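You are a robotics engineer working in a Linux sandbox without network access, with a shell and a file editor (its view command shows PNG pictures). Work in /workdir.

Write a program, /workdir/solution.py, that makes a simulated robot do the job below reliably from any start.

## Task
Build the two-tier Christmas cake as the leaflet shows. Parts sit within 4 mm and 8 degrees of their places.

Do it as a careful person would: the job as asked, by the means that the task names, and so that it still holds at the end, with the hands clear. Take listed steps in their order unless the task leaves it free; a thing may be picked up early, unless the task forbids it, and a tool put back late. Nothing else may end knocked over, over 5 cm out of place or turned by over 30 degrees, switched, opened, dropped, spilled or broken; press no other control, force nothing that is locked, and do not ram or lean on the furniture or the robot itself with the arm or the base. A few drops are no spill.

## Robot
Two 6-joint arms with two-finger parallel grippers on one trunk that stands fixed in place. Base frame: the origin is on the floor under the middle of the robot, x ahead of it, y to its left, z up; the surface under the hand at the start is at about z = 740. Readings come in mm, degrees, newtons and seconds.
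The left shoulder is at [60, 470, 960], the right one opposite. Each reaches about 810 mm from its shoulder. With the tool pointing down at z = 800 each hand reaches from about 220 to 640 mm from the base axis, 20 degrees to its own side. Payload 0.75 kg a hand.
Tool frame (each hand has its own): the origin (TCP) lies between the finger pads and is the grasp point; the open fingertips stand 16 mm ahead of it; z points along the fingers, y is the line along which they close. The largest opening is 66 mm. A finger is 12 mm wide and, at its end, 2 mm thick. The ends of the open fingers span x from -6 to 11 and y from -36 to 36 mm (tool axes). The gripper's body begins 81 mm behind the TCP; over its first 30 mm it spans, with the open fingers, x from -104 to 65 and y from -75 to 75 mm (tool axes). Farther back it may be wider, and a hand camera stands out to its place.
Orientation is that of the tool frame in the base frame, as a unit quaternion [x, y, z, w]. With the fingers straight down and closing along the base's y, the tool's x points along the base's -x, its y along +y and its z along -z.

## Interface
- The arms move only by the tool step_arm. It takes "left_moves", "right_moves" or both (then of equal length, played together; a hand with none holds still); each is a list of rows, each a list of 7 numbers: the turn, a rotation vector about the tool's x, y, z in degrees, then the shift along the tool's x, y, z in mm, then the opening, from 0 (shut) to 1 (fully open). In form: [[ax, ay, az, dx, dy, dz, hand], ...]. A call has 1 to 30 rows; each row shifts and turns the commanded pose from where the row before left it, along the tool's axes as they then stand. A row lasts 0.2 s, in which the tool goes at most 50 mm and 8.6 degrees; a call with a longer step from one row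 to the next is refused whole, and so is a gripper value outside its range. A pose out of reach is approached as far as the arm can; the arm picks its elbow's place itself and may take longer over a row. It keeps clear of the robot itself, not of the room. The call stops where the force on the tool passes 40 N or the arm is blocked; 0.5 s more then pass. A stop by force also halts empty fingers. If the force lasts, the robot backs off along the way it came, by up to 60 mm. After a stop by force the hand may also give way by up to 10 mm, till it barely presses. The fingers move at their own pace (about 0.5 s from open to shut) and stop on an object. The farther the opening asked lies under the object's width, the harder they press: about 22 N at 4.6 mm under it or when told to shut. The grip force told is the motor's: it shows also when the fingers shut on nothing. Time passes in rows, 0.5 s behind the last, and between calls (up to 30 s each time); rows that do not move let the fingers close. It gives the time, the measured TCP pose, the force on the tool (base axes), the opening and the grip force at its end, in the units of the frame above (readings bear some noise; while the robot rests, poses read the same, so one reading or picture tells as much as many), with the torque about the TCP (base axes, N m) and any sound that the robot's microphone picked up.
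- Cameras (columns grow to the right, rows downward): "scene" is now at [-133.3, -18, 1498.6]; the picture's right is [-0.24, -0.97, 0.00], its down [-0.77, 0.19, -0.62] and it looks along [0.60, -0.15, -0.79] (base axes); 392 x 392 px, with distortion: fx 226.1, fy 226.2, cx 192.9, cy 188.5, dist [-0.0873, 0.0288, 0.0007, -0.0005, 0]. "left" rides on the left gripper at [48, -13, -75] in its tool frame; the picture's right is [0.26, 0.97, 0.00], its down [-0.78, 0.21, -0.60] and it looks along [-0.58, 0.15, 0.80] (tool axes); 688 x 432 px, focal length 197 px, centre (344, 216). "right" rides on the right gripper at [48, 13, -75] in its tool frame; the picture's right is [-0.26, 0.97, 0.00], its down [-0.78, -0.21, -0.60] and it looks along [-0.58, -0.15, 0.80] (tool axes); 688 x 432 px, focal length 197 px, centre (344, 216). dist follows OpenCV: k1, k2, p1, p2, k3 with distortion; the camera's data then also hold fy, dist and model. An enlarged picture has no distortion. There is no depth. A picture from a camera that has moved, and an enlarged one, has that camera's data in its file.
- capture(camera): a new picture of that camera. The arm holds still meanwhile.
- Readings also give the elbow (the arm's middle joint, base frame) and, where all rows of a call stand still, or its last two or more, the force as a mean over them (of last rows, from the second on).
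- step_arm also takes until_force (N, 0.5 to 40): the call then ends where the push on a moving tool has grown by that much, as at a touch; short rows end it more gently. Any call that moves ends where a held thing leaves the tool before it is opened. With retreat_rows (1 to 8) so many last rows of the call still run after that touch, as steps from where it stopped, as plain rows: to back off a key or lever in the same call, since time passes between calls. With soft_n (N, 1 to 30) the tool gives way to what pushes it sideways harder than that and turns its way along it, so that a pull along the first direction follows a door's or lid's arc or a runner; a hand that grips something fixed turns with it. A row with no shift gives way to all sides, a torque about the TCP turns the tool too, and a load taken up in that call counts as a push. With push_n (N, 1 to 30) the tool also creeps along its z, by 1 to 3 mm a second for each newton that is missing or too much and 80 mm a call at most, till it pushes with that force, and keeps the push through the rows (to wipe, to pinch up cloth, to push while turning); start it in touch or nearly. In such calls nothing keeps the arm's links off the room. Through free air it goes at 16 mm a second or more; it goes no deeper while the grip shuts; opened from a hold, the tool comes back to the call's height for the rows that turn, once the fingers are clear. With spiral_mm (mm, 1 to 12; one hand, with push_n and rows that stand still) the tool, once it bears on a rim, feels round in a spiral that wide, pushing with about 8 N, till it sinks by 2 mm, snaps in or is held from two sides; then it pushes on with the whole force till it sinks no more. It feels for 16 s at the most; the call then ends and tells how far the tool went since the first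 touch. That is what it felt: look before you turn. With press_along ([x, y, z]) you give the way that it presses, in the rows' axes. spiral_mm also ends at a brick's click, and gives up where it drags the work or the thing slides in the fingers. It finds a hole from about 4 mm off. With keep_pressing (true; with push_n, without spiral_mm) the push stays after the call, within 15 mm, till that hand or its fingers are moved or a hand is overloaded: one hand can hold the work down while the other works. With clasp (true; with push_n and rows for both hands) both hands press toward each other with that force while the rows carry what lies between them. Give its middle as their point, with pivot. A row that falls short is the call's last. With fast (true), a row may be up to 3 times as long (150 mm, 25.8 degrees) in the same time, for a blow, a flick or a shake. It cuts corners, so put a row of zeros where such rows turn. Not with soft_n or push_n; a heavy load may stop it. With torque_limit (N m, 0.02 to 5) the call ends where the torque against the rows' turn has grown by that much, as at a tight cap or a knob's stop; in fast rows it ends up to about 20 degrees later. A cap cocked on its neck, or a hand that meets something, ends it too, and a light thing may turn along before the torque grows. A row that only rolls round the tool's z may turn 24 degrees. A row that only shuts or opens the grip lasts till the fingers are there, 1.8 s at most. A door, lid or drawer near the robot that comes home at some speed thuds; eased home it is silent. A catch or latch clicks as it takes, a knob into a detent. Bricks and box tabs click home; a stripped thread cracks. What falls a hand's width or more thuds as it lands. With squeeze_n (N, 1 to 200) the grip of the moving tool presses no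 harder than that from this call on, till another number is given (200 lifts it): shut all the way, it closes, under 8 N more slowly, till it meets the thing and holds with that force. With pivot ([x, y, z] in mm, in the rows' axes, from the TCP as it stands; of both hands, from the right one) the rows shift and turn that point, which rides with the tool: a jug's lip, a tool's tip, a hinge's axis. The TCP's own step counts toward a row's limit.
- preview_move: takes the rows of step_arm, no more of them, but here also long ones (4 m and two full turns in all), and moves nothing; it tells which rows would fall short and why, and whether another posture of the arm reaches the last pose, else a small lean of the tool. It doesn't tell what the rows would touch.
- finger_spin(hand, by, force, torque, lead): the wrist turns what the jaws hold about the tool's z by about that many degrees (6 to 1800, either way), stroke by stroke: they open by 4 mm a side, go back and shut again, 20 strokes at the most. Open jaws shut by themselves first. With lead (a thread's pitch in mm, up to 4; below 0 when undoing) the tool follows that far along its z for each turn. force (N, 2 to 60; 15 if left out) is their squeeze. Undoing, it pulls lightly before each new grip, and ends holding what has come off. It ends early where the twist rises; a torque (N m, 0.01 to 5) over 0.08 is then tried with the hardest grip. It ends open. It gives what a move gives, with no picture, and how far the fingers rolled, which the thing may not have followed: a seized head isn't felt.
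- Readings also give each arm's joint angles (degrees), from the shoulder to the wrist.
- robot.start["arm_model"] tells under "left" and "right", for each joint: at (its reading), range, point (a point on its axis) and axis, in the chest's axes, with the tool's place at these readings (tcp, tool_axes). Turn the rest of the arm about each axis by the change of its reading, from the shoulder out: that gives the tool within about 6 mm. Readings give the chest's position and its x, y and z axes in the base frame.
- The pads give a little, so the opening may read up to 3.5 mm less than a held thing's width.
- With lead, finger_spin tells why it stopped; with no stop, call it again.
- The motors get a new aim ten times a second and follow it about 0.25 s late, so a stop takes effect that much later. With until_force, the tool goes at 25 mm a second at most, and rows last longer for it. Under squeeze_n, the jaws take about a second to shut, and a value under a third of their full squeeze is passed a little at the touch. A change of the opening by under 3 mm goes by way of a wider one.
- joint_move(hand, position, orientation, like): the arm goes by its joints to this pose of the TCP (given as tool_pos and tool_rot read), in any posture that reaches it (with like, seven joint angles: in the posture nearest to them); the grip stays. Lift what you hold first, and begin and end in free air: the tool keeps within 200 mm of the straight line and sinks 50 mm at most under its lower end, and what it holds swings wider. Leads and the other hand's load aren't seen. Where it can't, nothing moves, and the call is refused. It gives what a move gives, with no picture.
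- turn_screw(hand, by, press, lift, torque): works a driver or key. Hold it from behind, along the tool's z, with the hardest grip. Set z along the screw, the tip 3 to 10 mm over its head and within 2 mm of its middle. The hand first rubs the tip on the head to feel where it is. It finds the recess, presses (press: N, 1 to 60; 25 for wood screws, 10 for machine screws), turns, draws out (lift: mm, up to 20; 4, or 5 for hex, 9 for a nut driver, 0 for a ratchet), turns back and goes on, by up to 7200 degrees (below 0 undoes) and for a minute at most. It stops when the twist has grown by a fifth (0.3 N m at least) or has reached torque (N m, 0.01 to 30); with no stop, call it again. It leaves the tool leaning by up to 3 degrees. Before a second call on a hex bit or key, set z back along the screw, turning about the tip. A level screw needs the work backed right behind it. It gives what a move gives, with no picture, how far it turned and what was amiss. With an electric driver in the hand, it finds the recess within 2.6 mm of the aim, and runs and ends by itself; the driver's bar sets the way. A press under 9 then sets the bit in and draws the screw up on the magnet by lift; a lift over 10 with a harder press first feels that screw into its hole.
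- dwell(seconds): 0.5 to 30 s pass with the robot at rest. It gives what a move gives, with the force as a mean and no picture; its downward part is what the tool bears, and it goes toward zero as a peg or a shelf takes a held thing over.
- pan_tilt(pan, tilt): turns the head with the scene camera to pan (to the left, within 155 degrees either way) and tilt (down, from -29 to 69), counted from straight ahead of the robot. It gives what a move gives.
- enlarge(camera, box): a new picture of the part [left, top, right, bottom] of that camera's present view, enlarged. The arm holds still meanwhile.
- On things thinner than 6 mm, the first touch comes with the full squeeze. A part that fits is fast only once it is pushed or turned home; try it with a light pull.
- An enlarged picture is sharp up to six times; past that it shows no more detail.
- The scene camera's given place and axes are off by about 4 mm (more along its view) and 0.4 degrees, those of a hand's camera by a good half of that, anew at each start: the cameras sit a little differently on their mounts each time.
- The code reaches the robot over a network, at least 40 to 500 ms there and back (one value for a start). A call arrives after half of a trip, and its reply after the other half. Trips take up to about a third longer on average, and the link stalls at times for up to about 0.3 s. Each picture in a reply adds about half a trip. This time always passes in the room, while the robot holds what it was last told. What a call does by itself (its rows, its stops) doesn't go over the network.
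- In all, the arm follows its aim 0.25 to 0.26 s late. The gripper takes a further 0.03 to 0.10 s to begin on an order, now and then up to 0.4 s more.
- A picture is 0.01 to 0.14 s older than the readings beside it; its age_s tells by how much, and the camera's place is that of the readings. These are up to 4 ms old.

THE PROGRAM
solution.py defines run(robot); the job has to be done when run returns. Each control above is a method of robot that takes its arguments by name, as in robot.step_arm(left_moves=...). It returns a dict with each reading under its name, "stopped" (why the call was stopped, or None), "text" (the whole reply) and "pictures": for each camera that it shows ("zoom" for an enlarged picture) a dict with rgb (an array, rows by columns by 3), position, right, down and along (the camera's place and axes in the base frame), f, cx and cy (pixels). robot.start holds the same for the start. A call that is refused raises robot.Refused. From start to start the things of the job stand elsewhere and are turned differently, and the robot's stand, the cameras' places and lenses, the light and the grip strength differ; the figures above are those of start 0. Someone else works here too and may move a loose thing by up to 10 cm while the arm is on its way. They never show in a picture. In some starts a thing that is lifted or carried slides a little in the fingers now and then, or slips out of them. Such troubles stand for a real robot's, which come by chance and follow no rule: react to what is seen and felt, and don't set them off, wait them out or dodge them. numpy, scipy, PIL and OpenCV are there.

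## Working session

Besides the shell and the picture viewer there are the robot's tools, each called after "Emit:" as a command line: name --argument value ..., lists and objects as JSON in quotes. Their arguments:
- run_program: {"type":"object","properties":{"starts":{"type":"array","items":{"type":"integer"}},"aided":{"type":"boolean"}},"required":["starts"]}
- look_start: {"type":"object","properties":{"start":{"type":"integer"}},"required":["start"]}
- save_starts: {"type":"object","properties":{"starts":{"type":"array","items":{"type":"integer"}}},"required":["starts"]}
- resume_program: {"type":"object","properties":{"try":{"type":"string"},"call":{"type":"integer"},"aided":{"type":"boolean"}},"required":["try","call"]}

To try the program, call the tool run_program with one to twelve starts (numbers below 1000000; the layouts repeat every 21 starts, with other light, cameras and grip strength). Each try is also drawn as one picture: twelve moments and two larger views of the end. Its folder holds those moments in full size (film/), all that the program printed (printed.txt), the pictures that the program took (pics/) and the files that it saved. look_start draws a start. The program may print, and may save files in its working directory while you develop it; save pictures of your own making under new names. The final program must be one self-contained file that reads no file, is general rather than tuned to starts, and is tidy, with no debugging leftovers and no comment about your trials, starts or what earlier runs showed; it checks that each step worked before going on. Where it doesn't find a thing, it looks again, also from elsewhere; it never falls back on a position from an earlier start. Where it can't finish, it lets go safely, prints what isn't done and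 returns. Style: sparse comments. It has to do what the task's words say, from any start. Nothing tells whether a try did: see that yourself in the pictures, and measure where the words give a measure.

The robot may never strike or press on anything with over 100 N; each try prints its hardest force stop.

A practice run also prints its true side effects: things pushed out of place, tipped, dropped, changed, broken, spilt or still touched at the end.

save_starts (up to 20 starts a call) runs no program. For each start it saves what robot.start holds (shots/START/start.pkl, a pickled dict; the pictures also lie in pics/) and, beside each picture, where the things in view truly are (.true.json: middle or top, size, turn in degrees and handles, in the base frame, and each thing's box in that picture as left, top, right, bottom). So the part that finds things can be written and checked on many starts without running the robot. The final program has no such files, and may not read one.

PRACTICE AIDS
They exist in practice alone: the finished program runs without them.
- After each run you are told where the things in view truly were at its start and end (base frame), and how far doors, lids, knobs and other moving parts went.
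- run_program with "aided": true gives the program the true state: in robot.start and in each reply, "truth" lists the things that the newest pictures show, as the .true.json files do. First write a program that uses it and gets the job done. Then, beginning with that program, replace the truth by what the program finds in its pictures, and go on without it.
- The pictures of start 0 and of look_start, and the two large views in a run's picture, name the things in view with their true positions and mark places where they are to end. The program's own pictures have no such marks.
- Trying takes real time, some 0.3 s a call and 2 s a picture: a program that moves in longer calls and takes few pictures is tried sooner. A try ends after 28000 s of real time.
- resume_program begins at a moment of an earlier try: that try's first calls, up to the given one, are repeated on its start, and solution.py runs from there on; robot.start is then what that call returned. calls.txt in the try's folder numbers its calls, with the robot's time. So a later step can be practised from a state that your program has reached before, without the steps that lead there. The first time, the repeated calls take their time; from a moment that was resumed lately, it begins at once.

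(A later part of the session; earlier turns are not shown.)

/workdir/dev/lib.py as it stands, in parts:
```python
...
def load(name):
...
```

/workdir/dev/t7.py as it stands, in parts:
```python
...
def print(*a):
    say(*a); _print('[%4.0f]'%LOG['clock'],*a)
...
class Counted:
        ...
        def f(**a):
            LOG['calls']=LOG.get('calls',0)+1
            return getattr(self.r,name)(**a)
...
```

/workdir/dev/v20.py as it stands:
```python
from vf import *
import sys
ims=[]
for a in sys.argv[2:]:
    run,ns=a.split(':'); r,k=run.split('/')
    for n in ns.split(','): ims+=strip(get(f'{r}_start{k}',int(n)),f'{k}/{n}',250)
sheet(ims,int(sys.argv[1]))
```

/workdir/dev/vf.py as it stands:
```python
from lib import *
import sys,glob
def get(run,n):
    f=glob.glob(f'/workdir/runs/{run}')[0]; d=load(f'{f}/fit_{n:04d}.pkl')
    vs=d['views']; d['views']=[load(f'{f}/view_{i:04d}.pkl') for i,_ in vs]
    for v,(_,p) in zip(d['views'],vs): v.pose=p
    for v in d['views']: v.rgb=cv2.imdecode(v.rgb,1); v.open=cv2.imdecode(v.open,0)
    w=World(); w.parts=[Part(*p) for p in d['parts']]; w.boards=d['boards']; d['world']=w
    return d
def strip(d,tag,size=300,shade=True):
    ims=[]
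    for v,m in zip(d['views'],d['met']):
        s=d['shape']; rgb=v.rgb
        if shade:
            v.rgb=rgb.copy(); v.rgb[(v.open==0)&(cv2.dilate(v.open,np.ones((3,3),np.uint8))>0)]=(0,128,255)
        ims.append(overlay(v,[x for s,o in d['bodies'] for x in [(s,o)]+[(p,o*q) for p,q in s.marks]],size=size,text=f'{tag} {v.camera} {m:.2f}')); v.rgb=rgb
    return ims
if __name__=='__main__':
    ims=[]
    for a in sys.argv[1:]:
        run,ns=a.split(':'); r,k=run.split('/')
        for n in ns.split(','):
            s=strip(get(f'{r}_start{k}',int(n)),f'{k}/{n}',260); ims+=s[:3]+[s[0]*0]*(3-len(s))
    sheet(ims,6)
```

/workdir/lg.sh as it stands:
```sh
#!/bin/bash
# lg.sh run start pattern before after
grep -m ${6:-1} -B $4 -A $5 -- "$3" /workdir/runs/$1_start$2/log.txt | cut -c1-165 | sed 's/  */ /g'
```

```bash
cd /workdir && python dev/v20.py 3 026/29:266,284,291 2>&1 | tail -3; ls runs/026_start27/pics | sed -n '1,3p'; ls runs/026_start27/pics | grep -E "^(35[0-9]|36[0-9])_" | grep png; grep -n "^PILLAR\|^DOWEL\|^FIR\|^CANDLE" -A4 src/d_shapes.py | head -50
```

```text
000_left.json
000_left.png
000_right.json
351_zoom.png
352_zoom.png
353_zoom.png
359_zoom.png
360_zoom.png
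362_right.png
363_zoom.png
364_zoom.png
366_right.png
367_zoom.png
368_zoom.png
148:DOWEL_HOLE = Shape("hole", "hole", [(-0.9, 6.2), (-0.7, 6.2)])
149-PLATE_HOLE = Shape("hole", "hole", [(-0.5, 7.5), (-0.3, 7.5)])
150:CANDLE_HOLE = Shape("hole", "hole", [(-1.2, 2.4), (-1.0, 2.4)])
151:DOWEL = Shape("dowel", "wood", [(0, 3.5), (2.5, 6), (125.5, 6), (128, 3.5)])
152:PILLAR = Shape("pillar", "white", [(0, 13.5), (4, 13.5), (4.1, 12), (7, 12), (7.1, 10.8),
153-                                   (42.9, 10.8), (43, 12), (45.9, 12), (46, 13.5), (50, 13.5)])
154:FIR = Shape("fir", "green", [(0, 11.5), (11, 11.5), (33, 4.9), (43.5, 0.8)])
155-HOLDER, WAX = [(0, 0.6), (3, 1.8), (17.5, 1.8), (17.6, 4.5), (19.5, 7.2), (22, 7.2)], [(22.1, 5.5), (59, 5.5), (66, 1.8)]
156:CANDLE = Shape("candle", "red", HOLDER + WAX, coats=[Shape("holder", "wood", HOLDER + WAX, up_to=22), Shape("wax", "red", WAX)])
157-PLATE = Shape("tier plate", "white", [(0, 76), (4, 76), (4.1, 8), (21, 8), (24, 5)], [(PLATE_HOLE, p) for p in square(58, 4)])
158-SMALL_CAKE = Shape("small cake", "any", [(0.4, 40.7), (47.5, 41.5), (50, 39)], [(CANDLE_HOLE, p) for p in square(26, 50)])
159-LARGE_CAKE = Shape("large cake", "any", [(1, 104.6), (11, 105.3), (11.1, 90), (73, 90.7), (76, 88.4)], [(DOWEL_HOLE, p) for p in square(58, 76)])
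```

View /workdir/pics/a.png

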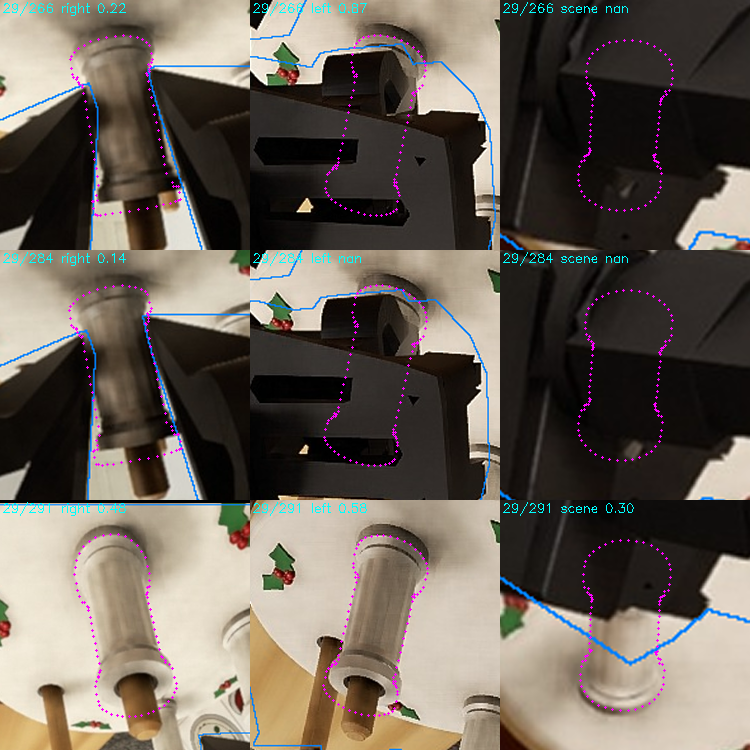

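```bash
cd /workdir && ls runs/026_start27/pics | grep png | awk -F_ '$1>=345 && $1<=366' | tr '\n' ' '; python - <<'P'
from PIL import Image
import glob
fs=[f for f in sorted(glob.glob('/workdir/runs/026_start27/pics/*.png')) if 350<=int(f.split('/')[-1].split('_')[0])<=360]
print(fs)
ims=[Image.open(f).convert('RGB') for f in fs]
W=Image.new('RGB',(450*3,450*2))
for i,im in enumerate(ims[:6]):
    im.thumbnail((450,450)); W.paste(im,(450*(i%3),450*(i//3)))
W.save('/workdir/pics/a.png')
P
sed -n 349,372p runs/026_start27/calls.txt | tr '\n' ';'
```

```text
345_zoom.png 346_zoom.png 347_zoom.png 351_zoom.png 352_zoom.png 353_zoom.png 359_zoom.png 360_zoom.png 362_right.png 363_zoom.png 364_zoom.png 366_right.png ['/workdir/runs/026_start27/pics/351_zoom.png', '/workdir/runs/026_start27/pics/352_zoom.png', '/workdir/runs/026_start27/pics/353_zoom.png', '/workdir/runs/026_start27/pics/359_zoom.png', '/workdir/runs/026_start27/pics/360_zoom.png']
349 520.1 s step_arm;350 520.4 s enlarge;351 520.7 s enlarge;352 521.1 s enlarge;353 524.0 s step_arm;354 525.1 s step_arm;355 527.9 s step_arm;356 528.1 s enlarge;357 528.5 s enlarge;358 528.8 s enlarge;359 536.5 s step_arm;360 543.7 s step_arm;361 544.6 s step_arm;362 550.0 s step_arm;363 557.0 s step_arm;364 557.2 s enlarge;365 557.6 s enlarge;366 557.9 s enlarge;367 566.2 s step_arm;368 571.4 s step_arm;369 571.7 s enlarge;370 572.0 s enlarge;371 572.4 s enlarge;372 572.7 s enlarge;
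```

View /workdir/pics/a.png

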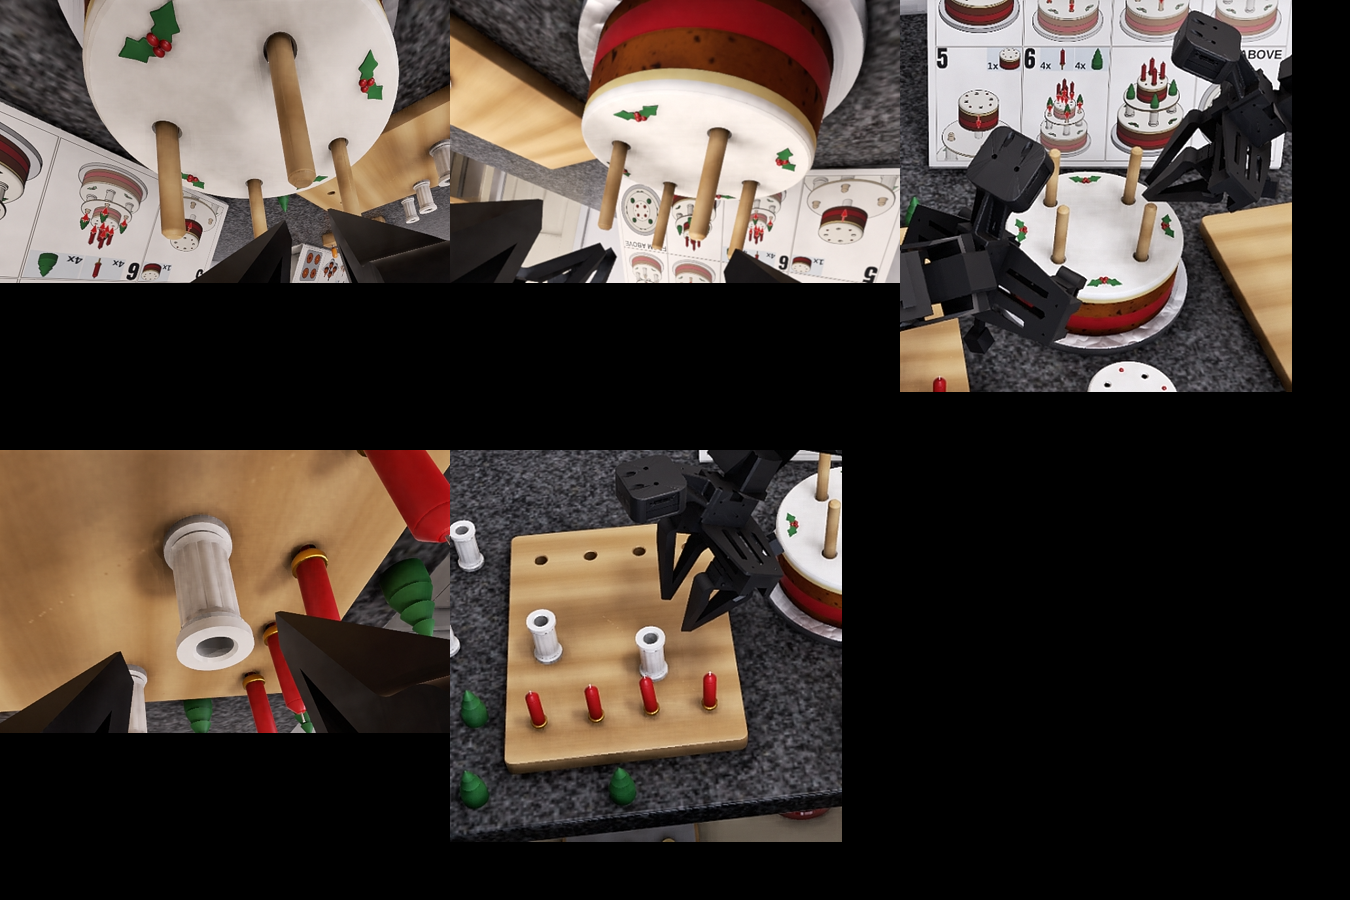

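```bash
cd /workdir && cat src/f_rig.py
```

```text
# ---------------------------------------------------------------- moving and looking

class Rig:
    def __init__(self, robot, world):
        self.robot, self.world = robot, world
        self.left, self.right = self.arms = Arm("left", robot.start), Arm("right", robot.start)
        self.head, self.head_fix, self.gains = None, STILL, {}

    def other(self, arm):
        return self.left if arm is self.right else self.right

    def note(self, reply):
        for arm in self.arms:
            arm.read(reply)
        self.track_loads()
        return reply

    def track_loads(self):
        for arm in self.arms:
            if arm.load:
                arm.load.pose = arm.pose * arm.grasp.pose

    def call(self, control, **arguments):
        try:
            return self.note(getattr(self.robot, control)(**arguments))
        except self.robot.Refused as refusal:
            for arm in self.arms:
                arm.aim, arm.in_step, arm.last_run = arm.q, False, None
            raise Trouble(f"a move was refused: {refusal}")

    def play(self, paths, **options):
        """Sends each arm's command through its joint path, one row a point. Gives why it stopped, if it did."""
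        count = max(len(path) for path in paths.values())
        for first in range(0, count, 30):
            index = np.arange(first, min(first + 30, count))
            moves = {arm.name + "_moves": arm.rows_through(np.asarray(path)[np.minimum(index, len(path) - 1)])
                     for arm, path in paths.items()}
            reply = self.call("step_arm", **moves, **options)
            why = reply["stopped"] or next((key for key in reply if "out of reach" in key), None)
            if why:
                for arm in paths:
                    arm.aim, arm.in_step, arm.last_run = arm.q, False, None
                return why
        return None

    def jump(self, arm, q):
        """Goes by the joints, after which the command is known exactly."""
        pose = arm.forward(q)
        self.call("joint_move", hand=arm.name, position=pose.p.tolist(), like=np.insert(q, 2, 0).tolist(),
                  orientation=Rotation.from_matrix(pose.R).as_quat().tolist())
        arm.aim, arm.in_step, arm.last_run = q, True, None

    def resync(self, arm):
        if not arm.in_step:
            with contextlib.suppress(Trouble):
                self.jump(arm, arm.q + arm.edges(arm.q).mean(0))

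    def follow(self, arm, path, **options):
        """Moves along a joint path, then slackens the aim so that the joints stay."""
        self.resync(arm)
        aims, slack = arm.aims_for(path)
        aims = [arm.aim, *aims, aims[-1], path[-1] + arm.edges(path[-1]).mean(0)]
        arm.last_run = path[-1], slack
        why = self.play({arm: [aim for a, b in zip(aims, aims[1:]) for aim in self.spaced(arm, a, b, 46, False, 8)]}, **options)
        if why:
            raise Trouble(f"the {arm.name} arm stopped: {why}")

    @staticmethod
    def shares(rows, ease):
        steps = np.ones(int(rows) + 1)
        if ease and rows > 0.5:
            steps = np.concatenate([[0.3, 0.65], steps[1:], [0.65, 0.3]])
        return np.cumsum(steps) / steps.sum()

    def spaced(self, arm, a, b, speed, ease=True, swing=6.5):
        """Joint points from a to b, close enough for one row each."""
        count = int(np.abs(b - a).max() / 15) + 1
        probe = [arm.forward(a + (b - a) * t) for t in np.linspace(0, 1, count + 1)]
        rows = count * max(max(size_of(p.p - o.p) / speed, size_of(turn_of(p.R @ o.R.T)) / swing) for p, o in zip(probe, probe[1:]))
        return [a + (b - a) * t for t in self.shares(rows, ease)]

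    def line(self, arm, a, goal, speed, ease=False):
        """Joint points that take the tool straight from the joints a to the goal, or None."""
        start = arm.true_pose(a)
        rows = max(size_of(goal.p - start.p) / speed, size_of(turn_of(goal.R @ start.R.T)) / 4)
        poses = [start.toward(goal, t) for t in self.shares(rows, ease)]
        path = arm.readings(np.array([pose.p for pose in poses]), np.array([pose.R for pose in poses]))
        give = np.array([0, 1.5, 3, 3, 3, 2]) * np.linspace(1, 0, len(path) + 1)[1:, None]
        sound = np.all((path > JOINT_LOW - give) & (path < JOINT_HIGH + give)) and np.abs(np.diff([a, *path], axis=0)).max() < 40
        return list(path) if sound else None

    def glide(self, arm, goal, speed=7.0, **options):
        path = self.line(arm, arm.q, goal, speed)
        if path is None:
            raise Trouble(f"the {arm.name} arm cannot reach a place")
        self.follow(arm, path, **options)

    def settle(self, arm, goal, speed=7.0, within=1.0, tries=3):
        """Glides through free air and corrects the miss that the hand's camera tells."""
        for _ in range(tries):
            self.glide(arm, goal, speed)
            self.hand_view(arm)
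            miss = size_of(arm.pose.p - goal.p)
            if miss > 6:
                arm.in_step, arm.last_run, arm.learnt = False, None, arm.learnt / 2
            arm.learn(0.5)
            if miss < within:
                break
        return miss

    def rise(self, arm, height, speed=7.0):
        """Straight up, as far as the arm reaches."""
        for height in np.arange(height, 4, -8):
            path = self.line(arm, arm.q, arm.pose.shifted(UP * height), speed)
            if path:
                return self.follow(arm, path)

    def raised(self, arm, q, rise):
        """The same tool axes higher up, drawn in toward the shoulder as far as the reach asks."""
        pose = arm.true_pose(q)
        inward = unit((arm.shoulder - pose.p) * [1, 1, 0])
        for pull in np.arange(0, rise + 1, 15):
            high = arm.joints_for(pose.shifted(UP * rise + inward * pull))
            if high is not None and np.abs(high - q).max() < 100:
                return high
        return None

    def clearance(self, arm):
        """A function of joint angles that gives how far the arm and its load are from things and from the other arm."""
        other = self.other(arm)
        tree = cKDTree(other.body(other.q))

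        def room(q):
            body = arm.body(q)
            return min(self.world.room(body, arm.load).min(), tree.query(body, distance_upper_bound=60)[0].min() * 0.6)

        return room

    def way_out(self, arm, q):
        """Joint angles with room all round that a short straight move from q leads to; q itself if it has room."""
        room, pose = self.clearance(arm), arm.true_pose(q)
        here = room(q)
        options = [(20 * ramp(here, 22, 0), q)]
        sideways = [(0, 0), *itertools.product((15, 35), range(0, 360, 45))]
        for rise, (far, azimuth) in itertools.product((10, 25, 45, 70), sideways) if here < 17 else []:
            shift = about_z(azimuth) @ [far, 0, rise]
            path = arm.readings(pose.p + np.outer([0.15, 0.3, 0.5, 0.75, 1], shift), pose.R)
            if np.abs(path - q).max() < 45 and np.isfinite(strain(path[-1])):
                rooms = np.array([room(step) for step in path])
                cost = 20 * ramp(rooms[-1], 22, 0) + size_of(shift) * (0.02 + 0.3 * np.mean(ramp(rooms, 10, 0) ** 2))
                options.append((cost + strain(path[-1]) / 4 + 30 * (rooms.min() < min(here - 1.5, 8)), path[-1]))
        return min(options, key=lambda option: option[0])[1]

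    def route(self, arm, start, goal, margin=20.0):
        """A joint path that keeps the arm and its load clear by the margin; the less that is, the slower."""
        room, level = self.clearance(arm), arm.load is not None and arm.load.shape.radius > 30
        ends = [(arm.true_pose(q).p, room(q) - 2) for q in (start, goal)]
        speed = margin * (0.9 if level else 1.3 if arm.load else 1.7)

        @functools.cache
        def leg(a, b):
            a, b = np.array(a), np.array(b)
            path = self.line(arm, a, arm.true_pose(b), speed, True) if level else self.spaced(arm, a, b, speed)
            for q in path or []:
                tool = arm.true_pose(q).p
                if room(q) < min(margin, *(clear + 0.25 * size_of(tool - place) for place, clear in ends)):
                    return None
            return path

        rises = (0, 40, 80, 130, 200)
        first, last = ([q if not rise else self.raised(arm, q, rise) for rise in rises] for q in (start, goal))
        inner = arm.inverse(np.array([370, -250 * arm.side, 1080]), tool_axes(35 * arm.side, 15))
        for via in [[]] if level else [[], [inner], [self.parked(arm)]]:
            for i, j in sorted(itertools.product(range(len(rises)), repeat=2), key=sum):
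                if first[i] is not None and last[j] is not None:
                    stops = [start] + [first[i]] * (i > 0) + via + [last[j]] * (j > 0) + [goal]
                    legs = [leg(tuple(a), tuple(b)) for a, b in zip(stops, stops[1:])]
                    if all(legs):
                        return sum(legs, [])
        return None

    def go(self, arm, goal):
        """Goes to a tool pose or to joint angles; slowly and straight where things are near."""
        q = arm.joints_for(goal) if isinstance(goal, Pose) else goal
        if q is None:
            raise Trouble(f"the {arm.name} arm cannot reach a place")
        start, end = self.way_out(arm, arm.q), self.way_out(arm, q)
        path = next(filter(None, (self.route(arm, start, end, margin) for margin in (20, 13, 8))), None)
        if path is None:
            raise Trouble(f"no free way for the {arm.name} arm")
        leaving = self.line(arm, arm.q, arm.true_pose(start), 8) if start is not arm.q else None
        self.follow(arm, (leaving or []) + path)
        if np.abs(arm.q - end).max() > 12:
            self.jump(arm, end)
        if end is not q:
            self.hand_view(arm)
            self.glide(arm, arm.true_pose(q), 6)

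    def parked(self, arm):
        return arm.inverse(np.array([290, -590 * arm.side, 1050]), tool_axes(0, 0))

    def park(self, arm):
        if np.abs(arm.q - self.parked(arm)).max() > 5:
            self.go(arm, self.parked(arm))

    def set_grip(self, arm, width, wait=0, **options):
        self.resync(arm)
        arm.grip = np.clip(width / OPENING, 0, 1)
        self.play({arm: [arm.aim] * (1 + wait)}, **options)

    def covered(self, view):
        for arm in self.arms:
            view.cover(arm.pieces(arm.q)[:3 if view.camera == arm.name else None])
        if view.camera not in self.gains:
            rgb, seen = view.flat(MAP_CORNER + 100, (400, 1200), COUNTER)
            grey = np.median(rgb[grain(rgb, seen)[1] > 0], 0) + 1
            self.gains[view.camera] = np.nan_to_num((grey[1] / grey) ** 0.7, nan=1).astype(np.float32)
        view.gains = self.gains[view.camera]
        return view

    def hand_view(self, arm, points=None):
        """A picture from the hand, enlarged round the points. Its pose is the best reading of the joints."""
        if points is None:
            data = self.robot.capture(camera=arm.name)["pictures"][arm.name]
        else:
            whole = np.array([344, 216])
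            local = (arm.pose * arm.eye).local(points)
            pixels = np.clip(local[:, :2] / np.maximum(local[:, 2:], 5) * 197, -whole, whole) + whole
            half = whole * np.clip((np.ptp(pixels, axis=0) / whole / 2).max(), 1 / 6, 0.99)
            middle = np.clip((pixels.min(0) + pixels.max(0)) / 2, half, 2 * whole - half)
            box = np.round([*(middle - half), *(middle + half)]).astype(int).tolist()
            data = self.robot.enlarge(camera=arm.name, box=box)["pictures"]["zoom"]
        view = View(data, arm.name)
        tool = view.told * arm.mount.inv()
        q = arm.inverse(tool.p, tool.R)
        if np.abs(q - arm.q).max() < 4:
            arm.q = q
        view.q, view.pose = arm.q, arm.pose * arm.eye
        self.track_loads()
        return self.covered(view)

    def head_view(self, centre, span):
        """An enlarged head picture of about `span` mm round a place."""
        size = self.head.rgb.shape[0]
        half = int(np.clip(span / 2 * self.head.f / self.head.pose.local(centre)[2], size / 12 + 0.5, size / 2 - 1))
        u, v = np.clip(self.head.project(centre), half, size - half).astype(int).tolist()
        view = View(self.robot.enlarge(camera="scene", box=[u - half, v - half, u + half, v + half])["pictures"]["zoom"], "scene")
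        view.pose = self.head_fix * view.told
        return self.covered(view)

    def views_of(self, points, arms, border=15):
        box = np.array(list(itertools.product(*zip(points.min(0) - border, points.max(0) + border))))
        return [self.hand_view(arm, box) for arm in arms] + [self.head_view(box.mean(0), np.ptp(box, axis=0).max())]

    def head_survey(self):
        return [self.head_view([x, y, COUNTER], 400) for x in (610, 370) for y in (330, -540, 40, -250)]

    def overhead_survey(self, shift=0):
        """Looks down on the counter, strip by strip: each is given by its middle and the tool's azimuth and lean."""
        right = [(600, -480, 0, 12), (500, -520, 90, 2), (430, -410, 90, 2), (500, -300, 90, 2), (430, -190, 90, 2),
                 (440, -80, 90, 2), (640, -50, 35, 16)]
        left = [(640, 40, -35, 16), (430, -10, -90, 2), (500, 95, -90, 2), (410, 170, -90, 2), (520, 230, -90, 2),
                (440, 330, -90, 2), (600, 280, -10, 14)]
        views = []
        for stations in zip(left, right):
            paths, strips = {}, {}
            for arm, (x, y, azimuth, lean) in zip(self.arms, stations):
                strip = Pose([x, y, COUNTER], about_z(azimuth))
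                q = arm.inverse(strip.at([-80 - 5 * lean - shift, shift * arm.side, 300]), tool_axes(azimuth, lean))
                paths[arm], strips[arm] = self.spaced(arm, arm.aim, q, 40) + [q, q], strip
            self.play(paths)
            views += [self.hand_view(arm, strip.at(list(itertools.product((-110, 110), (-250, 250), [0]))))
                      for arm, strip in strips.items()]
        self.play({arm: self.spaced(arm, arm.aim, self.parked(arm), 40) for arm in self.arms})
        return views

    def calibrate(self):
        """Fits the arms' and cameras' errors on the counter's grain. Gives the head's views of the counter."""
        for arm in self.arms:
            self.jump(arm, self.parked(arm))
        self.call("pan_tilt", pan=-7, tilt=50)
        self.head = self.covered(View(self.robot.capture(camera="scene")["pictures"]["scene"], "scene"))
        views = self.head_survey()
        chart, sightings = grain(*mosaic(views))[0], []
        stations = [(350, 430, 950, 0, 0, 0), (500, 330, 960, 10, 35, 20), (480, 270, 950, 50, 45, -70),
                    (330, 180, 930, 60, 10, -60), (330, 200, 960, 40, 40, -150), (480, 420, 960, -25, 40, -120),
                    (420, 200, 980, 10, 20, 80), (380, 330, 940, 90, 35, 60)]
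        for x, y, z, azimuth, lean, roll in stations:
            paths = {}
            for arm in self.arms:
                q = arm.inverse(np.array([x, -y * arm.side, z]), tool_axes(azimuth * arm.side, lean) @ about_z(roll * arm.side))
                paths[arm] = self.spaced(arm, arm.aim, q, 40) + [q]
            self.play(paths)
            for arm in self.arms:
                view = self.hand_view(arm)
                pairs = locate(chart, view)
                if pairs is not None:
                    sightings.append((arm, view, *pairs))
        self.play({arm: self.spaced(arm, arm.aim, self.parked(arm), 40) for arm in self.arms})
        if any(sum(seen[0] is arm for seen in sightings) < 3 for arm in self.arms):
            raise Trouble("the cameras could not be matched on the counter")
        self.head_fix, misfit = fit_errors(self.arms, self.head.told.p, sightings)
        for view in views + [self.head]:
            view.pose = self.head_fix * view.told
        print(f"calibrated on {len(sightings)} pictures, misfit {misfit:.2f} px")
        return views
```

```bash
cd /workdir && cat dev/v20.py; python - <<'P'
import sys; sys.path.insert(0,'/workdir/dev')
import glob,json
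from PIL import Image
fs=sorted(glob.glob('/workdir/runs/026_start27/pics/*.png'),key=lambda f:int(f.split('/')[-1].split('_')[0]))
j=json.load(open(fs[100][:-4]+'.json')); print(j)
P
```

```text
from vf import *
import sys
ims=[]
for a in sys.argv[2:]:
    run,ns=a.split(':'); r,k=run.split('/')
    for n in ns.split(','): ims+=strip(get(f'{r}_start{k}',int(n)),f'{k}/{n}',250)
sheet(ims,int(sys.argv[1]))
{'position': [523.9, -325.9, 947.4], 'right': [-0.7105, 0.6935, 0.1192], 'down': [0.2136, 0.0511, 0.9756], 'along': [0.6704, 0.7186, -0.1844], 'f': 197.4, 'cx': 344.0, 'cy': 216.0, 'age_s': 0.046}
```

```bash
cd /workdir && cat dev/vf.py | head -40; cd dev && python - <<'P'
from vf import *
from PIL import Image
W=Image.new('RGB',(450*3,400*2))
for r,n in enumerate((191,198)):
    d=get('026_start27',n)
    print(type(d), d.keys() if hasattr(d,'keys') else len(d))
P
```

```text
from lib import *
import sys,glob
def get(run,n):
    f=glob.glob(f'/workdir/runs/{run}')[0]; d=load(f'{f}/fit_{n:04d}.pkl')
    vs=d['views']; d['views']=[load(f'{f}/view_{i:04d}.pkl') for i,_ in vs]
    for v,(_,p) in zip(d['views'],vs): v.pose=p
    for v in d['views']: v.rgb=cv2.imdecode(v.rgb,1); v.open=cv2.imdecode(v.open,0)
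    w=World(); w.parts=[Part(*p) for p in d['parts']]; w.boards=d['boards']; d['world']=w
    return d
def strip(d,tag,size=300,shade=True):
    ims=[]
    for v,m in zip(d['views'],d['met']):
        s=d['shape']; rgb=v.rgb
        if shade:
            v.rgb=rgb.copy(); v.rgb[(v.open==0)&(cv2.dilate(v.open,np.ones((3,3),np.uint8))>0)]=(0,128,255)
        ims.append(overlay(v,[x for s,o in d['bodies'] for x in [(s,o)]+[(p,o*q) for p,q in s.marks]],size=size,text=f'{tag} {v.camera} {m:.2f}')); v.rgb=rgb
    return ims
if __name__=='__main__':
    ims=[]
    for a in sys.argv[1:]:
        run,ns=a.split(':'); r,k=run.split('/')
        for n in ns.split(','):
            s=strip(get(f'{r}_start{k}',int(n)),f'{k}/{n}',260); ims+=s[:3]+[s[0]*0]*(3-len(s))
    sheet(ims,6)
<class 'dict'> dict_keys(['shape', 'pose', 'out', 'doubt', 'axes', 'pivot', 'met', 'views', 'bodies', 'parts', 'boards', 'world'])
<class 'dict'> dict_keys(['shape', 'pose', 'out', 'doubt', 'axes', 'pivot', 'met', 'views', 'bodies', 'parts', 'boards', 'world'])
```

```bash
cd /workdir/dev && python - <<'P'
from vf import *
from PIL import Image
W=Image.new('RGB',(520*3,400*2))
for r,n in enumerate((191,198)):
    d=get('026_start27',n)
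    for c,v in enumerate(d['views']):
        im=Image.fromarray(v.rgb); im.thumbnail((520,400)); W.paste(im,(520*c,400*r))
W.save('/workdir/pics/a.png')
P
```

```text
(no output)
```

View /workdir/pics/a.png

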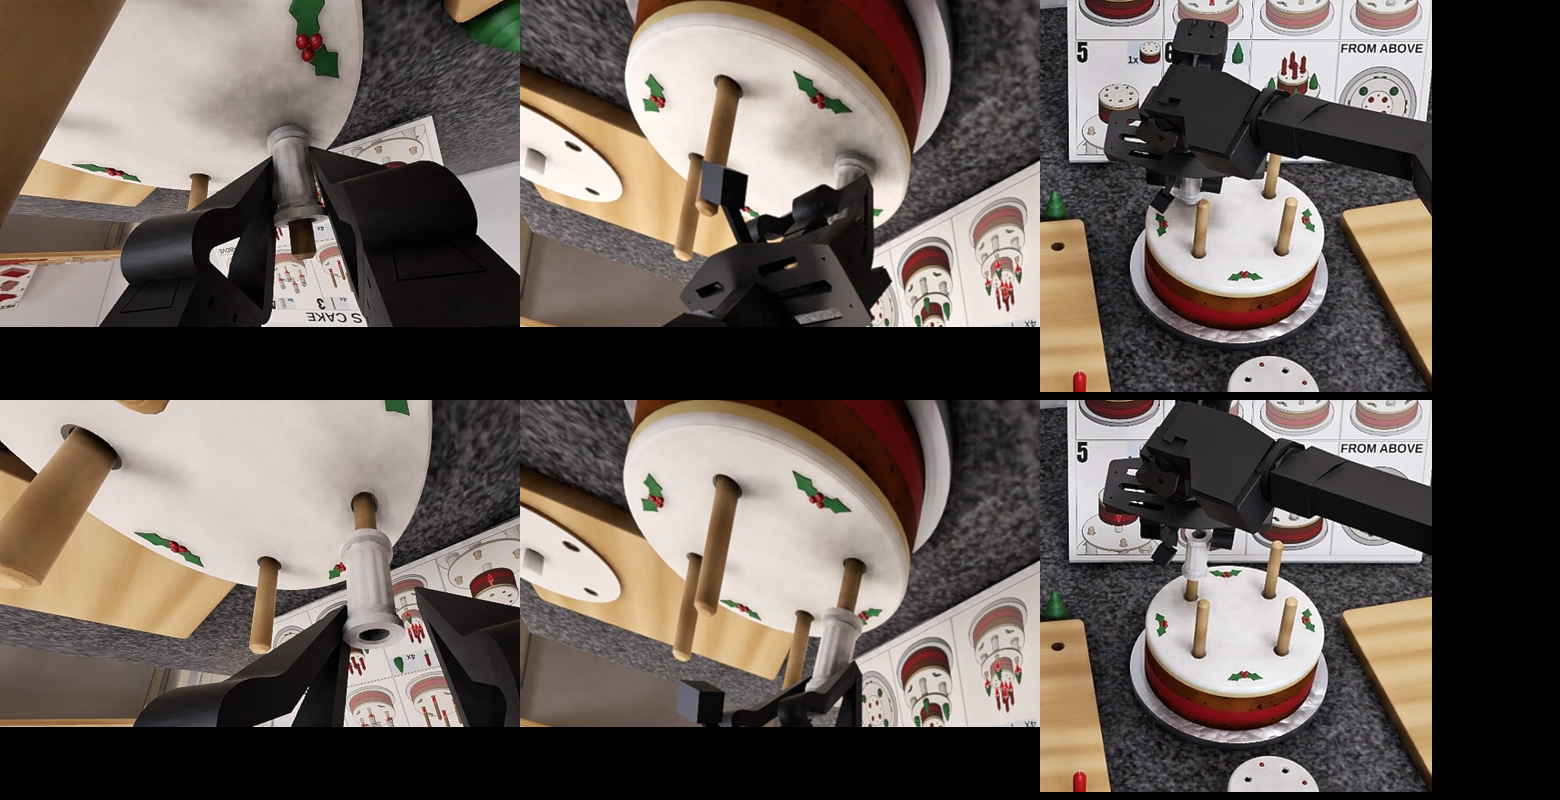

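```bash
cd /workdir && for s in 47 23 32 52 97; do echo "== $s"; grep -n -i "centre_tier" runs/026_start$s/log.txt | cut -c1-200; done; ./lg.sh 026 47 centre_tier 14 6 1; cat dev/log.py | grep -n centre -A8
```

```text
== 47
1135:[1750] centre_tier 
1150:[1765]   centre_tier [array([-1.9, -1.2]), array([-2.9, -2.2])]
== 23
1231:[2207] centre_tier 
1234:[2207]   centre_tier [array([ 1. , -0.2]), array([1.6, 0.2])]
== 32
1186:[1696] centre_tier 
1195:[1704]   centre_tier [array([0.1, 1.4]), array([-1. ,  1.1])]
== 52
1029:[1510] centre_tier 
1032:[1510]   centre_tier [array([-0.4, -1.2]), array([ 0.2, -1.6])]
== 97
1291:[1963] centre_tier 
1303:[1973]   centre_tier [array([ 0.5, -0.6]), array([0.6, 0.1])]
[1744] glide right miss [-1.6 -0.3 -0.9] force [5.9 1.8 1.1] q2 97 q4 34
[1744] st 757 ['r', 'l', 's'] d [-0.5 -0.4 -0. ] yaw -0.1 met [0.84 0.86 0.8 ]
[1744] st 758 ['r', 'l', 's'] d [-0.7 -0.5 0. ] yaw -0.2 met [0.84 0.86 0.81]
[1744] st 759 ['r'] d [-0. 0.2 -0.9] yaw -0.0 met [0.85]
[1744] st 760 ['l'] d [-0.3 -1.1 0. ] yaw -0.0 met [0.89]
[1744] st 761 ['s'] d [-0.3 -0.6 -0.2] yaw -0.0 met [0.8]
[1744] fit 762 candle (held) [ 543.3 -228.4 910.2] d [0.3 0.3 0.1] rot [ 0.2 0. -0. ] tilt 0.4 met [0.89 0.99 0.78]
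[1750] glide right miss [-1.9 -1.6 0.2] force [-0.5 0.1 1.4] q2 98 q4 33
[1750] st 763 ['r', 'l', 's'] d [-1. -0.8 -0. ] yaw -0.0 met [0.81 0.87 0.78]
[1750] st 764 ['r', 'l', 's'] d [-1.4 -1. -0. ] yaw -0.2 met [0.81 0.86 0.76]
[1750] st 765 ['r'] d [-0.7 -0.2 -0.7] yaw -0.0 met [0.81]
[1750] st 766 ['l'] d [-0.9 -1.6 -0.3] yaw -0.1 met [0.88]
[1750] st 767 ['s'] d [-0.5 -1.3 -0.3] yaw -0.0 met [0.77]
[1750] fit 768 candle (held) [ 543.3 -229.3 903.3] d [ 0.9 0.4 -0.1] rot [-0.1 -0.2 -0. ] tilt 0.4 met [0.92 0.96 0.84]
[1750] centre_tier 
[1750] st 769 ['l', 's'] d [ 0.6 0.1 -0. ] yaw -0.0 met [0.69 0.81]
[1750] fit 770 tier plate [ 563.1 -212.3 867.3] d [-1.2 -1.1 -0. ] rot [ 0. -0. -0.2] tilt 0.1 met [0.8 0.82]
[1757] glide right miss [-2.5 -2.8 -0.4] force [-2. -1.1 -0.6] q2 98 q4 33
[1757] st 771 ['l', 's'] d [ 0.1 -0. -0. ] yaw -0.0 met [0.72 0.82]
[1757] fit 772 tier plate [ 563.1 -212.2 867.3] d [0. 0. 0.] rot [ 0. -0. -0.] tilt 0.1 met [0.8 0.83]
[1760] glide right miss [-2.9 -0.9 -0.1] force [-1.8 0.5 0.2] q2 98 q4 33
61:traced(Worker,'centre_tier',lambda s,*a:'',lambda s,r,*a:str([(p.pose.p-s.world.stack[0].pose.p)[:2].round(1) for p in s.world.stack[1:] if p.shape.marks]))
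62-_route=Rig.route
63-def route(self,arm,a,b,margin=20.0):
64-    r=_route(self,arm,a,b,margin)
65-    if r and margin<20: say('  narrow route',arm.name,margin)
66-    return r
67-Rig.route=route
```

```bash
cd /workdir && for s in 43 42 30; do echo "== $s"; ./lg.sh 026 $s "cannot reach" 40 4 1 | grep -v " st " | tail -14; done
```

```text
== 43
[ 807] glide left miss [-0.1 1.4 -4.1] force [-1. 0.7 -2.1] q2 28 q4 34
[ 807] fit 344 pillar (held) [ 501.2 -148. 884. ] d [-0.1 -0.2 0.1] rot [-0.2 -0.3 0. ] tilt 0.1 met [0.66 0.78 0.89]
[ 807] fit 345 dowel [ 502.5 -149.1 755.9] d [ 0.1 -0. 0. ] rot [ 0. -0. 0.] tilt 0.0 met [0.88 0.82 nan]
[ 812] glide left miss [-0.4 0.4 0.9] force [ 0.2 1.1 -0.2] q2 27 q4 35
[ 814] glide left miss [ 0. 0.9 -1.3] force [ 3.7 -5.1 0.1] q2 26 q4 35
[ 814] fit 351 pillar (held) [ 502.4 -148.1 887.5] d [ 0.3 -0.1 -0.2] rot [ 0.1 -0.2 -0. ] tilt 0.3 met [0.67 0.9 0.91]
[ 814] fit 352 dowel [ 502.6 -149.1 755.9] d [ 0.1 0. -0. ] rot [ 0. -0. 0.] tilt 0.1 met [0.93 0.83 nan]
[ 819] glide left miss [ 0.4 1.6 -7.4] force [-2.3 5.1 -1. ] q2 28 q4 34
[ 819] fit 358 pillar (held) [ 502.4 -148.1 867.1] d [ 0.6 -0.6 0.5] rot [-0.5 0.3 -0. ] tilt 0.8 met [0.67 0.79 0.66]
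[ 819] trying again: the left arm cannot reach a place
[ 825] set_grip left 0 -> 19.5
[ 827] put rest left h24 lean61 az-120 c0.1 at [466. 106. 758.]
[ 850] glide left miss [ 0.1 0.1 -3.2] force [-0.7 0. -2.3] q2 64 q4 80
[ 850] fit 359 pillar (held) [466. 106. 768.1] d [ 0.3 -0.1 -0.1] rot [-0. -0.7 -0. ] tilt 0.9 met [0.55 0.94]
== 42
[ 418] put SEAT left h118 lean76 az-38 c1.8 at [ 439. -201. 756.]
[ 431] glide left miss [ 0.4 1.9 -4.4] force [ 4.8 -9.9 -3.1] q2 38 q4 29
[ 437] watch 1
[ 437] fit 154 dowel (held) [ 439.3 -198.6 826.5] d [-1.2 0.4 0.2] rot [-0.3 -0.2 -0. ] tilt 0.8 met [0.97 0.8 nan]
[ 441] glide left miss [1.1 2.7 0.1] force [-2.8 8.4 1.3] q2 36 q4 29
[ 443] glide left miss [-0.2 1.5 -8.7] force [ 4.3 -13.9 -5.2] q2 35 q4 29
[ 443] fit 160 dowel (held) [ 439.5 -200.3 809.6] d [ 0.4 -1.5 0.2] rot [-0.8 -0.2 -0. ] tilt 0.9 met [0.92 0.84 nan]
[ 449] glide left miss [-0.2 0.2 -0.4] force [-0.3 2.6 0.1] q2 33 q4 30
[ 449] fit 166 dowel (held) [ 439.4 -200.6 806.3] d [ 0.7 -0. 0.1] rot [-0.1 -0.3 -0. ] tilt 0.3 met [0.95 0.9 nan]
[ 449] trying again: the left arm cannot reach a place
[ 454] set_grip left 0 -> 10.6
[ 456] put SEAT left h118 lean75 az-38 c10.2 at [ 439. -201. 756.]
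[ 466] glide left miss [-1.2 -0.2 -1.7] force [ 3.4 -10.2 -2.5] q2 34 q4 29
[ 472] watch 1
== 30
[1163] fit 525 dowel [ 483.2 -113.8 756.4] d [ 0.3 -0.1 -0.1] rot [0. 0. 0.] tilt 0.1 met [0.95 0.93 nan]
[1168] glide left miss [-0.6 2. -4.9] force [ 8.5 -11.1 -0.7] q2 29 q4 52
[1171] glide left miss [-0.1 -0. 9.7] force [-2.4 3.1 0.1] q2 27 q4 54
[1171] fit 531 fir (held) [ 483.1 -115. 898.4] d [ 0.7 -0.6 0.3] rot [-0.5 -0.4 -0. ] tilt 1.1 met [0.87 0.94 nan]
[1171] fit 532 dowel [ 482.9 -113.5 756.4] d [-0.3 0.3 -0. ] rot [-0. -0. -0.] tilt 0.1 met [0.95 0.94 nan]
[1177] glide left miss [-0.6 -0. 4. ] force [-0.5 -0.7 -0.4] q2 25 q4 55
[1179] glide left miss [-0.6 0.7 -3.4] force [ 5.9 -8.2 -0.1] q2 27 q4 54
[1179] fit 538 fir (held) [ 481. -113. 881.1] d [-0.3 0.3 -0.8] rot [-1.2 -1.3 0. ] tilt 1.4 met [0.85 0.87 nan]
[1179] fit 539 dowel [ 482.9 -113.6 756.4] d [ 0. -0.1 0. ] rot [0. 0. 0.] tilt 0.1 met [nan nan nan]
[1179] trying again: the left arm cannot reach a place
[1186] set_grip left 0 -> 22.5
[1188] put rest left h13 lean38 az49 c0.1 at [418. 154. 758.]
[1206] glide left miss [-0.2 -1.4 2.6] force [-2.3 4.5 -0.4] q2 82 q4 70
[1206] fit 540 fir (held) [417.2 151.8 775. ] d [0. 0. 0.6] rot [-0.1 0.1 -0. ] tilt 0.6 met [0.86 nan]
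```

```bash
cd /workdir && for s in 47 32 97 43; do echo "== $s"; awk '/centre_tier/{c++} c==1{print} c==2{print; exit}' runs/026_start$s/log.txt | cut -c1-150 | sed 's/  */ /g'; done; grep -n "def aims_for" -A32 src/a_core.py; grep -n "def learn" -A16 src/a_core.py;  grep -n "def edges" -A16 src/a_core.py
```

```text
== 47
[1750] centre_tier 
[1750] st 769 ['l', 's'] d [ 0.6 0.1 -0. ] yaw -0.0 met [0.69 0.81]
[1750] fit 770 tier plate [ 563.1 -212.3 867.3] d [-1.2 -1.1 -0. ] rot [ 0. -0. -0.2] tilt 0.1 met [0.8 0.82]
[1757] glide right miss [-2.5 -2.8 -0.4] force [-2. -1.1 -0.6] q2 98 q4 33
[1757] st 771 ['l', 's'] d [ 0.1 -0. -0. ] yaw -0.0 met [0.72 0.82]
[1757] fit 772 tier plate [ 563.1 -212.2 867.3] d [0. 0. 0.] rot [ 0. -0. -0.] tilt 0.1 met [0.8 0.83]
[1760] glide right miss [-2.9 -0.9 -0.1] force [-1.8 0.5 0.2] q2 98 q4 33
[1760] st 773 ['l', 's'] d [-0. -0. -0.] yaw -0.0 met [0.72 0.82]
[1760] fit 774 tier plate [ 563.1 -212.2 867.4] d [-0. 0. 0.] rot [ 0. -0. 0.] tilt 0.1 met [0.81 0.82]
[1762] glide right miss [-2.3 -1. 0.9] force [2.6 0.9 1.5] q2 98 q4 33
[1762] st 775 ['l', 's'] d [ 0. 0. -0.] yaw -0.0 met [0.74 0.82]
[1762] fit 776 tier plate [ 563.1 -212.2 867.3] d [ 0. 0. -0.] rot [ 0. -0. 0.] tilt 0.1 met [0.8 0.82]
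[1765] glide right miss [-2. -2.5 -0. ] force [ 0. -0.3 0.1] q2 98 q4 33
[1765] st 777 ['l', 's'] d [-0. -0. -0.] yaw -0.0 met [0.75 0.81]
[1765] fit 778 tier plate [ 563.1 -212.2 867.3] d [ 0. -0. -0.] rot [ 0. -0. -0.] tilt 0.1 met [0.8 0.82]
[1765] centre_tier [array([-1.9, -1.2]), array([-2.9, -2.2])]
== 32
[1696] centre_tier 
[1696] st 799 ['l', 's'] d [-0.4 0.2 0. ] yaw 0.0 met [0.89 0.69]
[1696] fit 800 tier plate [ 511. -178. 867.] d [-1.5 -0.2 -0. ] rot [ 0. -0. 0.] tilt 0.3 met [0.77 0.74]
[1701] glide right miss [-0.8 1.4 0.3] force [2.8 3.7 0.8] q2 107 q4 31
[1701] st 801 ['l', 's'] d [ 0. 0. -0.] yaw 0.0 met [0.88 0.68]
[1701] fit 802 tier plate [ 512.7 -177.5 867. ] d [1.7 0.4 0. ] rot [-0. 0. 0.2] tilt 0.3 met [0.73 0.73]
[1704] glide right miss [-0.7 1.6 -0.3] force [ 3.2 3.1 -1. ] q2 107 q4 31
[1704] st 803 ['l', 's'] d [-0.1 0.1 0. ] yaw 0.0 met [0.89 0.67]
[1704] fit 804 tier plate [ 513.4 -177.1 867. ] d [ 0.8 0.4 -0. ] rot [-0. 0. 0.2] tilt 0.3 met [0.71 0.68]
[1704] centre_tier [array([0.1, 1.4]), array([-1. , 1.1])]
== 97
[1963] centre_tier 
[1963] st 850 ['l', 's'] d [-0.3 -0.2 0. ] yaw 0.0 met [0.69 0.75]
[1963] fit 851 small cake [ 540.7 -185. 871.1] d [-0.3 -0.6 0.2] rot [ 0. -0. -0.3] tilt 0.2 met [0.87 0.78]
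[1968] glide right miss [2.8 1.3 0.3] force [ 2. 1.6 -0.6] q2 94 q4 43
[1968] st 852 ['l', 's'] d [-0.1 0. 0. ] yaw 0.0 met [0.67 0.75]
[1968] fit 853 small cake [ 544.8 -183.4 870.7] d [ 4.2 1.6 -0.4] rot [-0. 0. -0.1] tilt 0.2 met [0.67 0.67]
[1971] glide right miss [ 1. 0.7 -0.2] force [-0.1 0.5 0.6] q2 94 q4 44
[1971] st 854 ['l', 's'] d [0. 0. 0.] yaw 0.0 met [0.7 0.73]
[1971] fit 855 small cake [ 543.9 -183.4 870.5] d [-0.9 -0. -0.2] rot [-0. 0. -0.4] tilt 0.2 met [0.7 0.64]
[1973] glide right miss [ 0.3 -1.5 -1. ] force [-1.7 -2.4 -1.1] q2 95 q4 44
[1973] st 856 ['l', 's'] d [ 0. -0. 0.] yaw 0.0 met [0.74 0.74]
[1973] fit 857 small cake [ 542.5 -183.1 870.6] d [-1.4 0.3 0.1] rot [-0. -0. 0.3] tilt 0.2 met [0.71 0.66]
[1973] centre_tier [array([ 0.5, -0.6]), array([0.6, 0.1])]
== 43
[2002] centre_tier 
[2002] st 817 ['l', 's'] d [ 0.8 -0.8 0. ] yaw 0.0 met [ nan 0.61]
[2002] fit 818 tier plate [ 545.7 -110.2 867.2] d [ 1.4 -0.2 0.3] rot [-0. 0. 0.3] tilt 0.1 met [0.81 nan]
[2002] centre_tier [array([-0.3, -0. ]), array([-0.5, 0.3])]
298:    def aims_for(self, path):
299-        """Aims that draw the joints along the path in spite of sag and friction."""
300-        low, high = self.edges(self.q)
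301-        slack = np.clip((self.aim - self.q - low) / np.maximum(high - low, 0.05), 0, 1)
302-        aims, before = [], self.q
303-        for q in path:
304-            slack = np.clip(slack + (q - before) / 0.1, 0, 1)
305-            low, high = self.edges(q)
306-            aims.append(q + low + slack * (high - low))
307-            before = q
308-        return aims, slack
309-
310-    def learn(self, rate):
311-        """Takes the miss of the last free move into the edges."""
312-        if self.last_run is not None:
313-            goal, slack = self.last_run
314-            miss = np.clip(goal - self.q, -0.5, 0.5) * rate
315-            self.learnt = np.clip(self.learnt + [miss * (1 - 0.6 * slack), miss * (0.4 + 0.6 * slack)], -1.2, 1.2)
316-            self.last_run = None
317-
318-    def rows_through(self, aims):
319-        rows, before = [], self.forward(self.aim)
320-        for aim in aims:
321-            pose = self.forward(aim)
322-            step = before.inv() * pose
323-            rows.append([*map(float, turn_of(step.R)), *map(float, step.p), float(self.grip)])
324-            before, self.aim = pose, aim
325-        return rows
310:    def learn(self, rate):
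311-        """Takes the miss of the last free move into the edges."""
312-        if self.last_run is not None:
313-            goal, slack = self.last_run
314-            miss = np.clip(goal - self.q, -0.5, 0.5) * rate
315-            self.learnt = np.clip(self.learnt + [miss * (1 - 0.6 * slack), miss * (0.4 + 0.6 * slack)], -1.2, 1.2)
316-            self.last_run = None
317-
318-    def rows_through(self, aims):
319-        rows, before = [], self.forward(self.aim)
320-        for aim in aims:
321-            pose = self.forward(aim)
322-            step = before.inv() * pose
323-            rows.append([*map(float, turn_of(step.R)), *map(float, step.p), float(self.grip)])
324-            before, self.aim = pose, aim
325-        return rows
290:    def edges(self, q):
291-        """How far the aim must lie below and above the joints at q for them to move: sag and friction."""
292-        elbow, wrist, _ = self.links(q)
293-        lever = size_of((elbow - self.shoulder)[:2]) * np.sign(q[1] + 11) + size_of((wrist - self.shoulder)[:2])
294-        middle = np.array([0.1, -0.0024 * lever, -0.27, -0.15, -0.17, 0.2])
295-        half = np.array([0.14, 0.68 + 0.0008 * abs(lever), 0.44, 0.16, 0.27, 0.2])
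296-        return np.array([middle - half, middle + half]) + self.learnt
297-
298-    def aims_for(self, path):
299-        """Aims that draw the joints along the path in spite of sag and friction."""
300-        low, high = self.edges(self.q)
301-        slack = np.clip((self.aim - self.q - low) / np.maximum(high - low, 0.05), 0, 1)
302-        aims, before = [], self.q
303-        for q in path:
304-            slack = np.clip(slack + (q - before) / 0.1, 0, 1)
305-            low, high = self.edges(q)
306-            aims.append(q + low + slack * (high - low))
```

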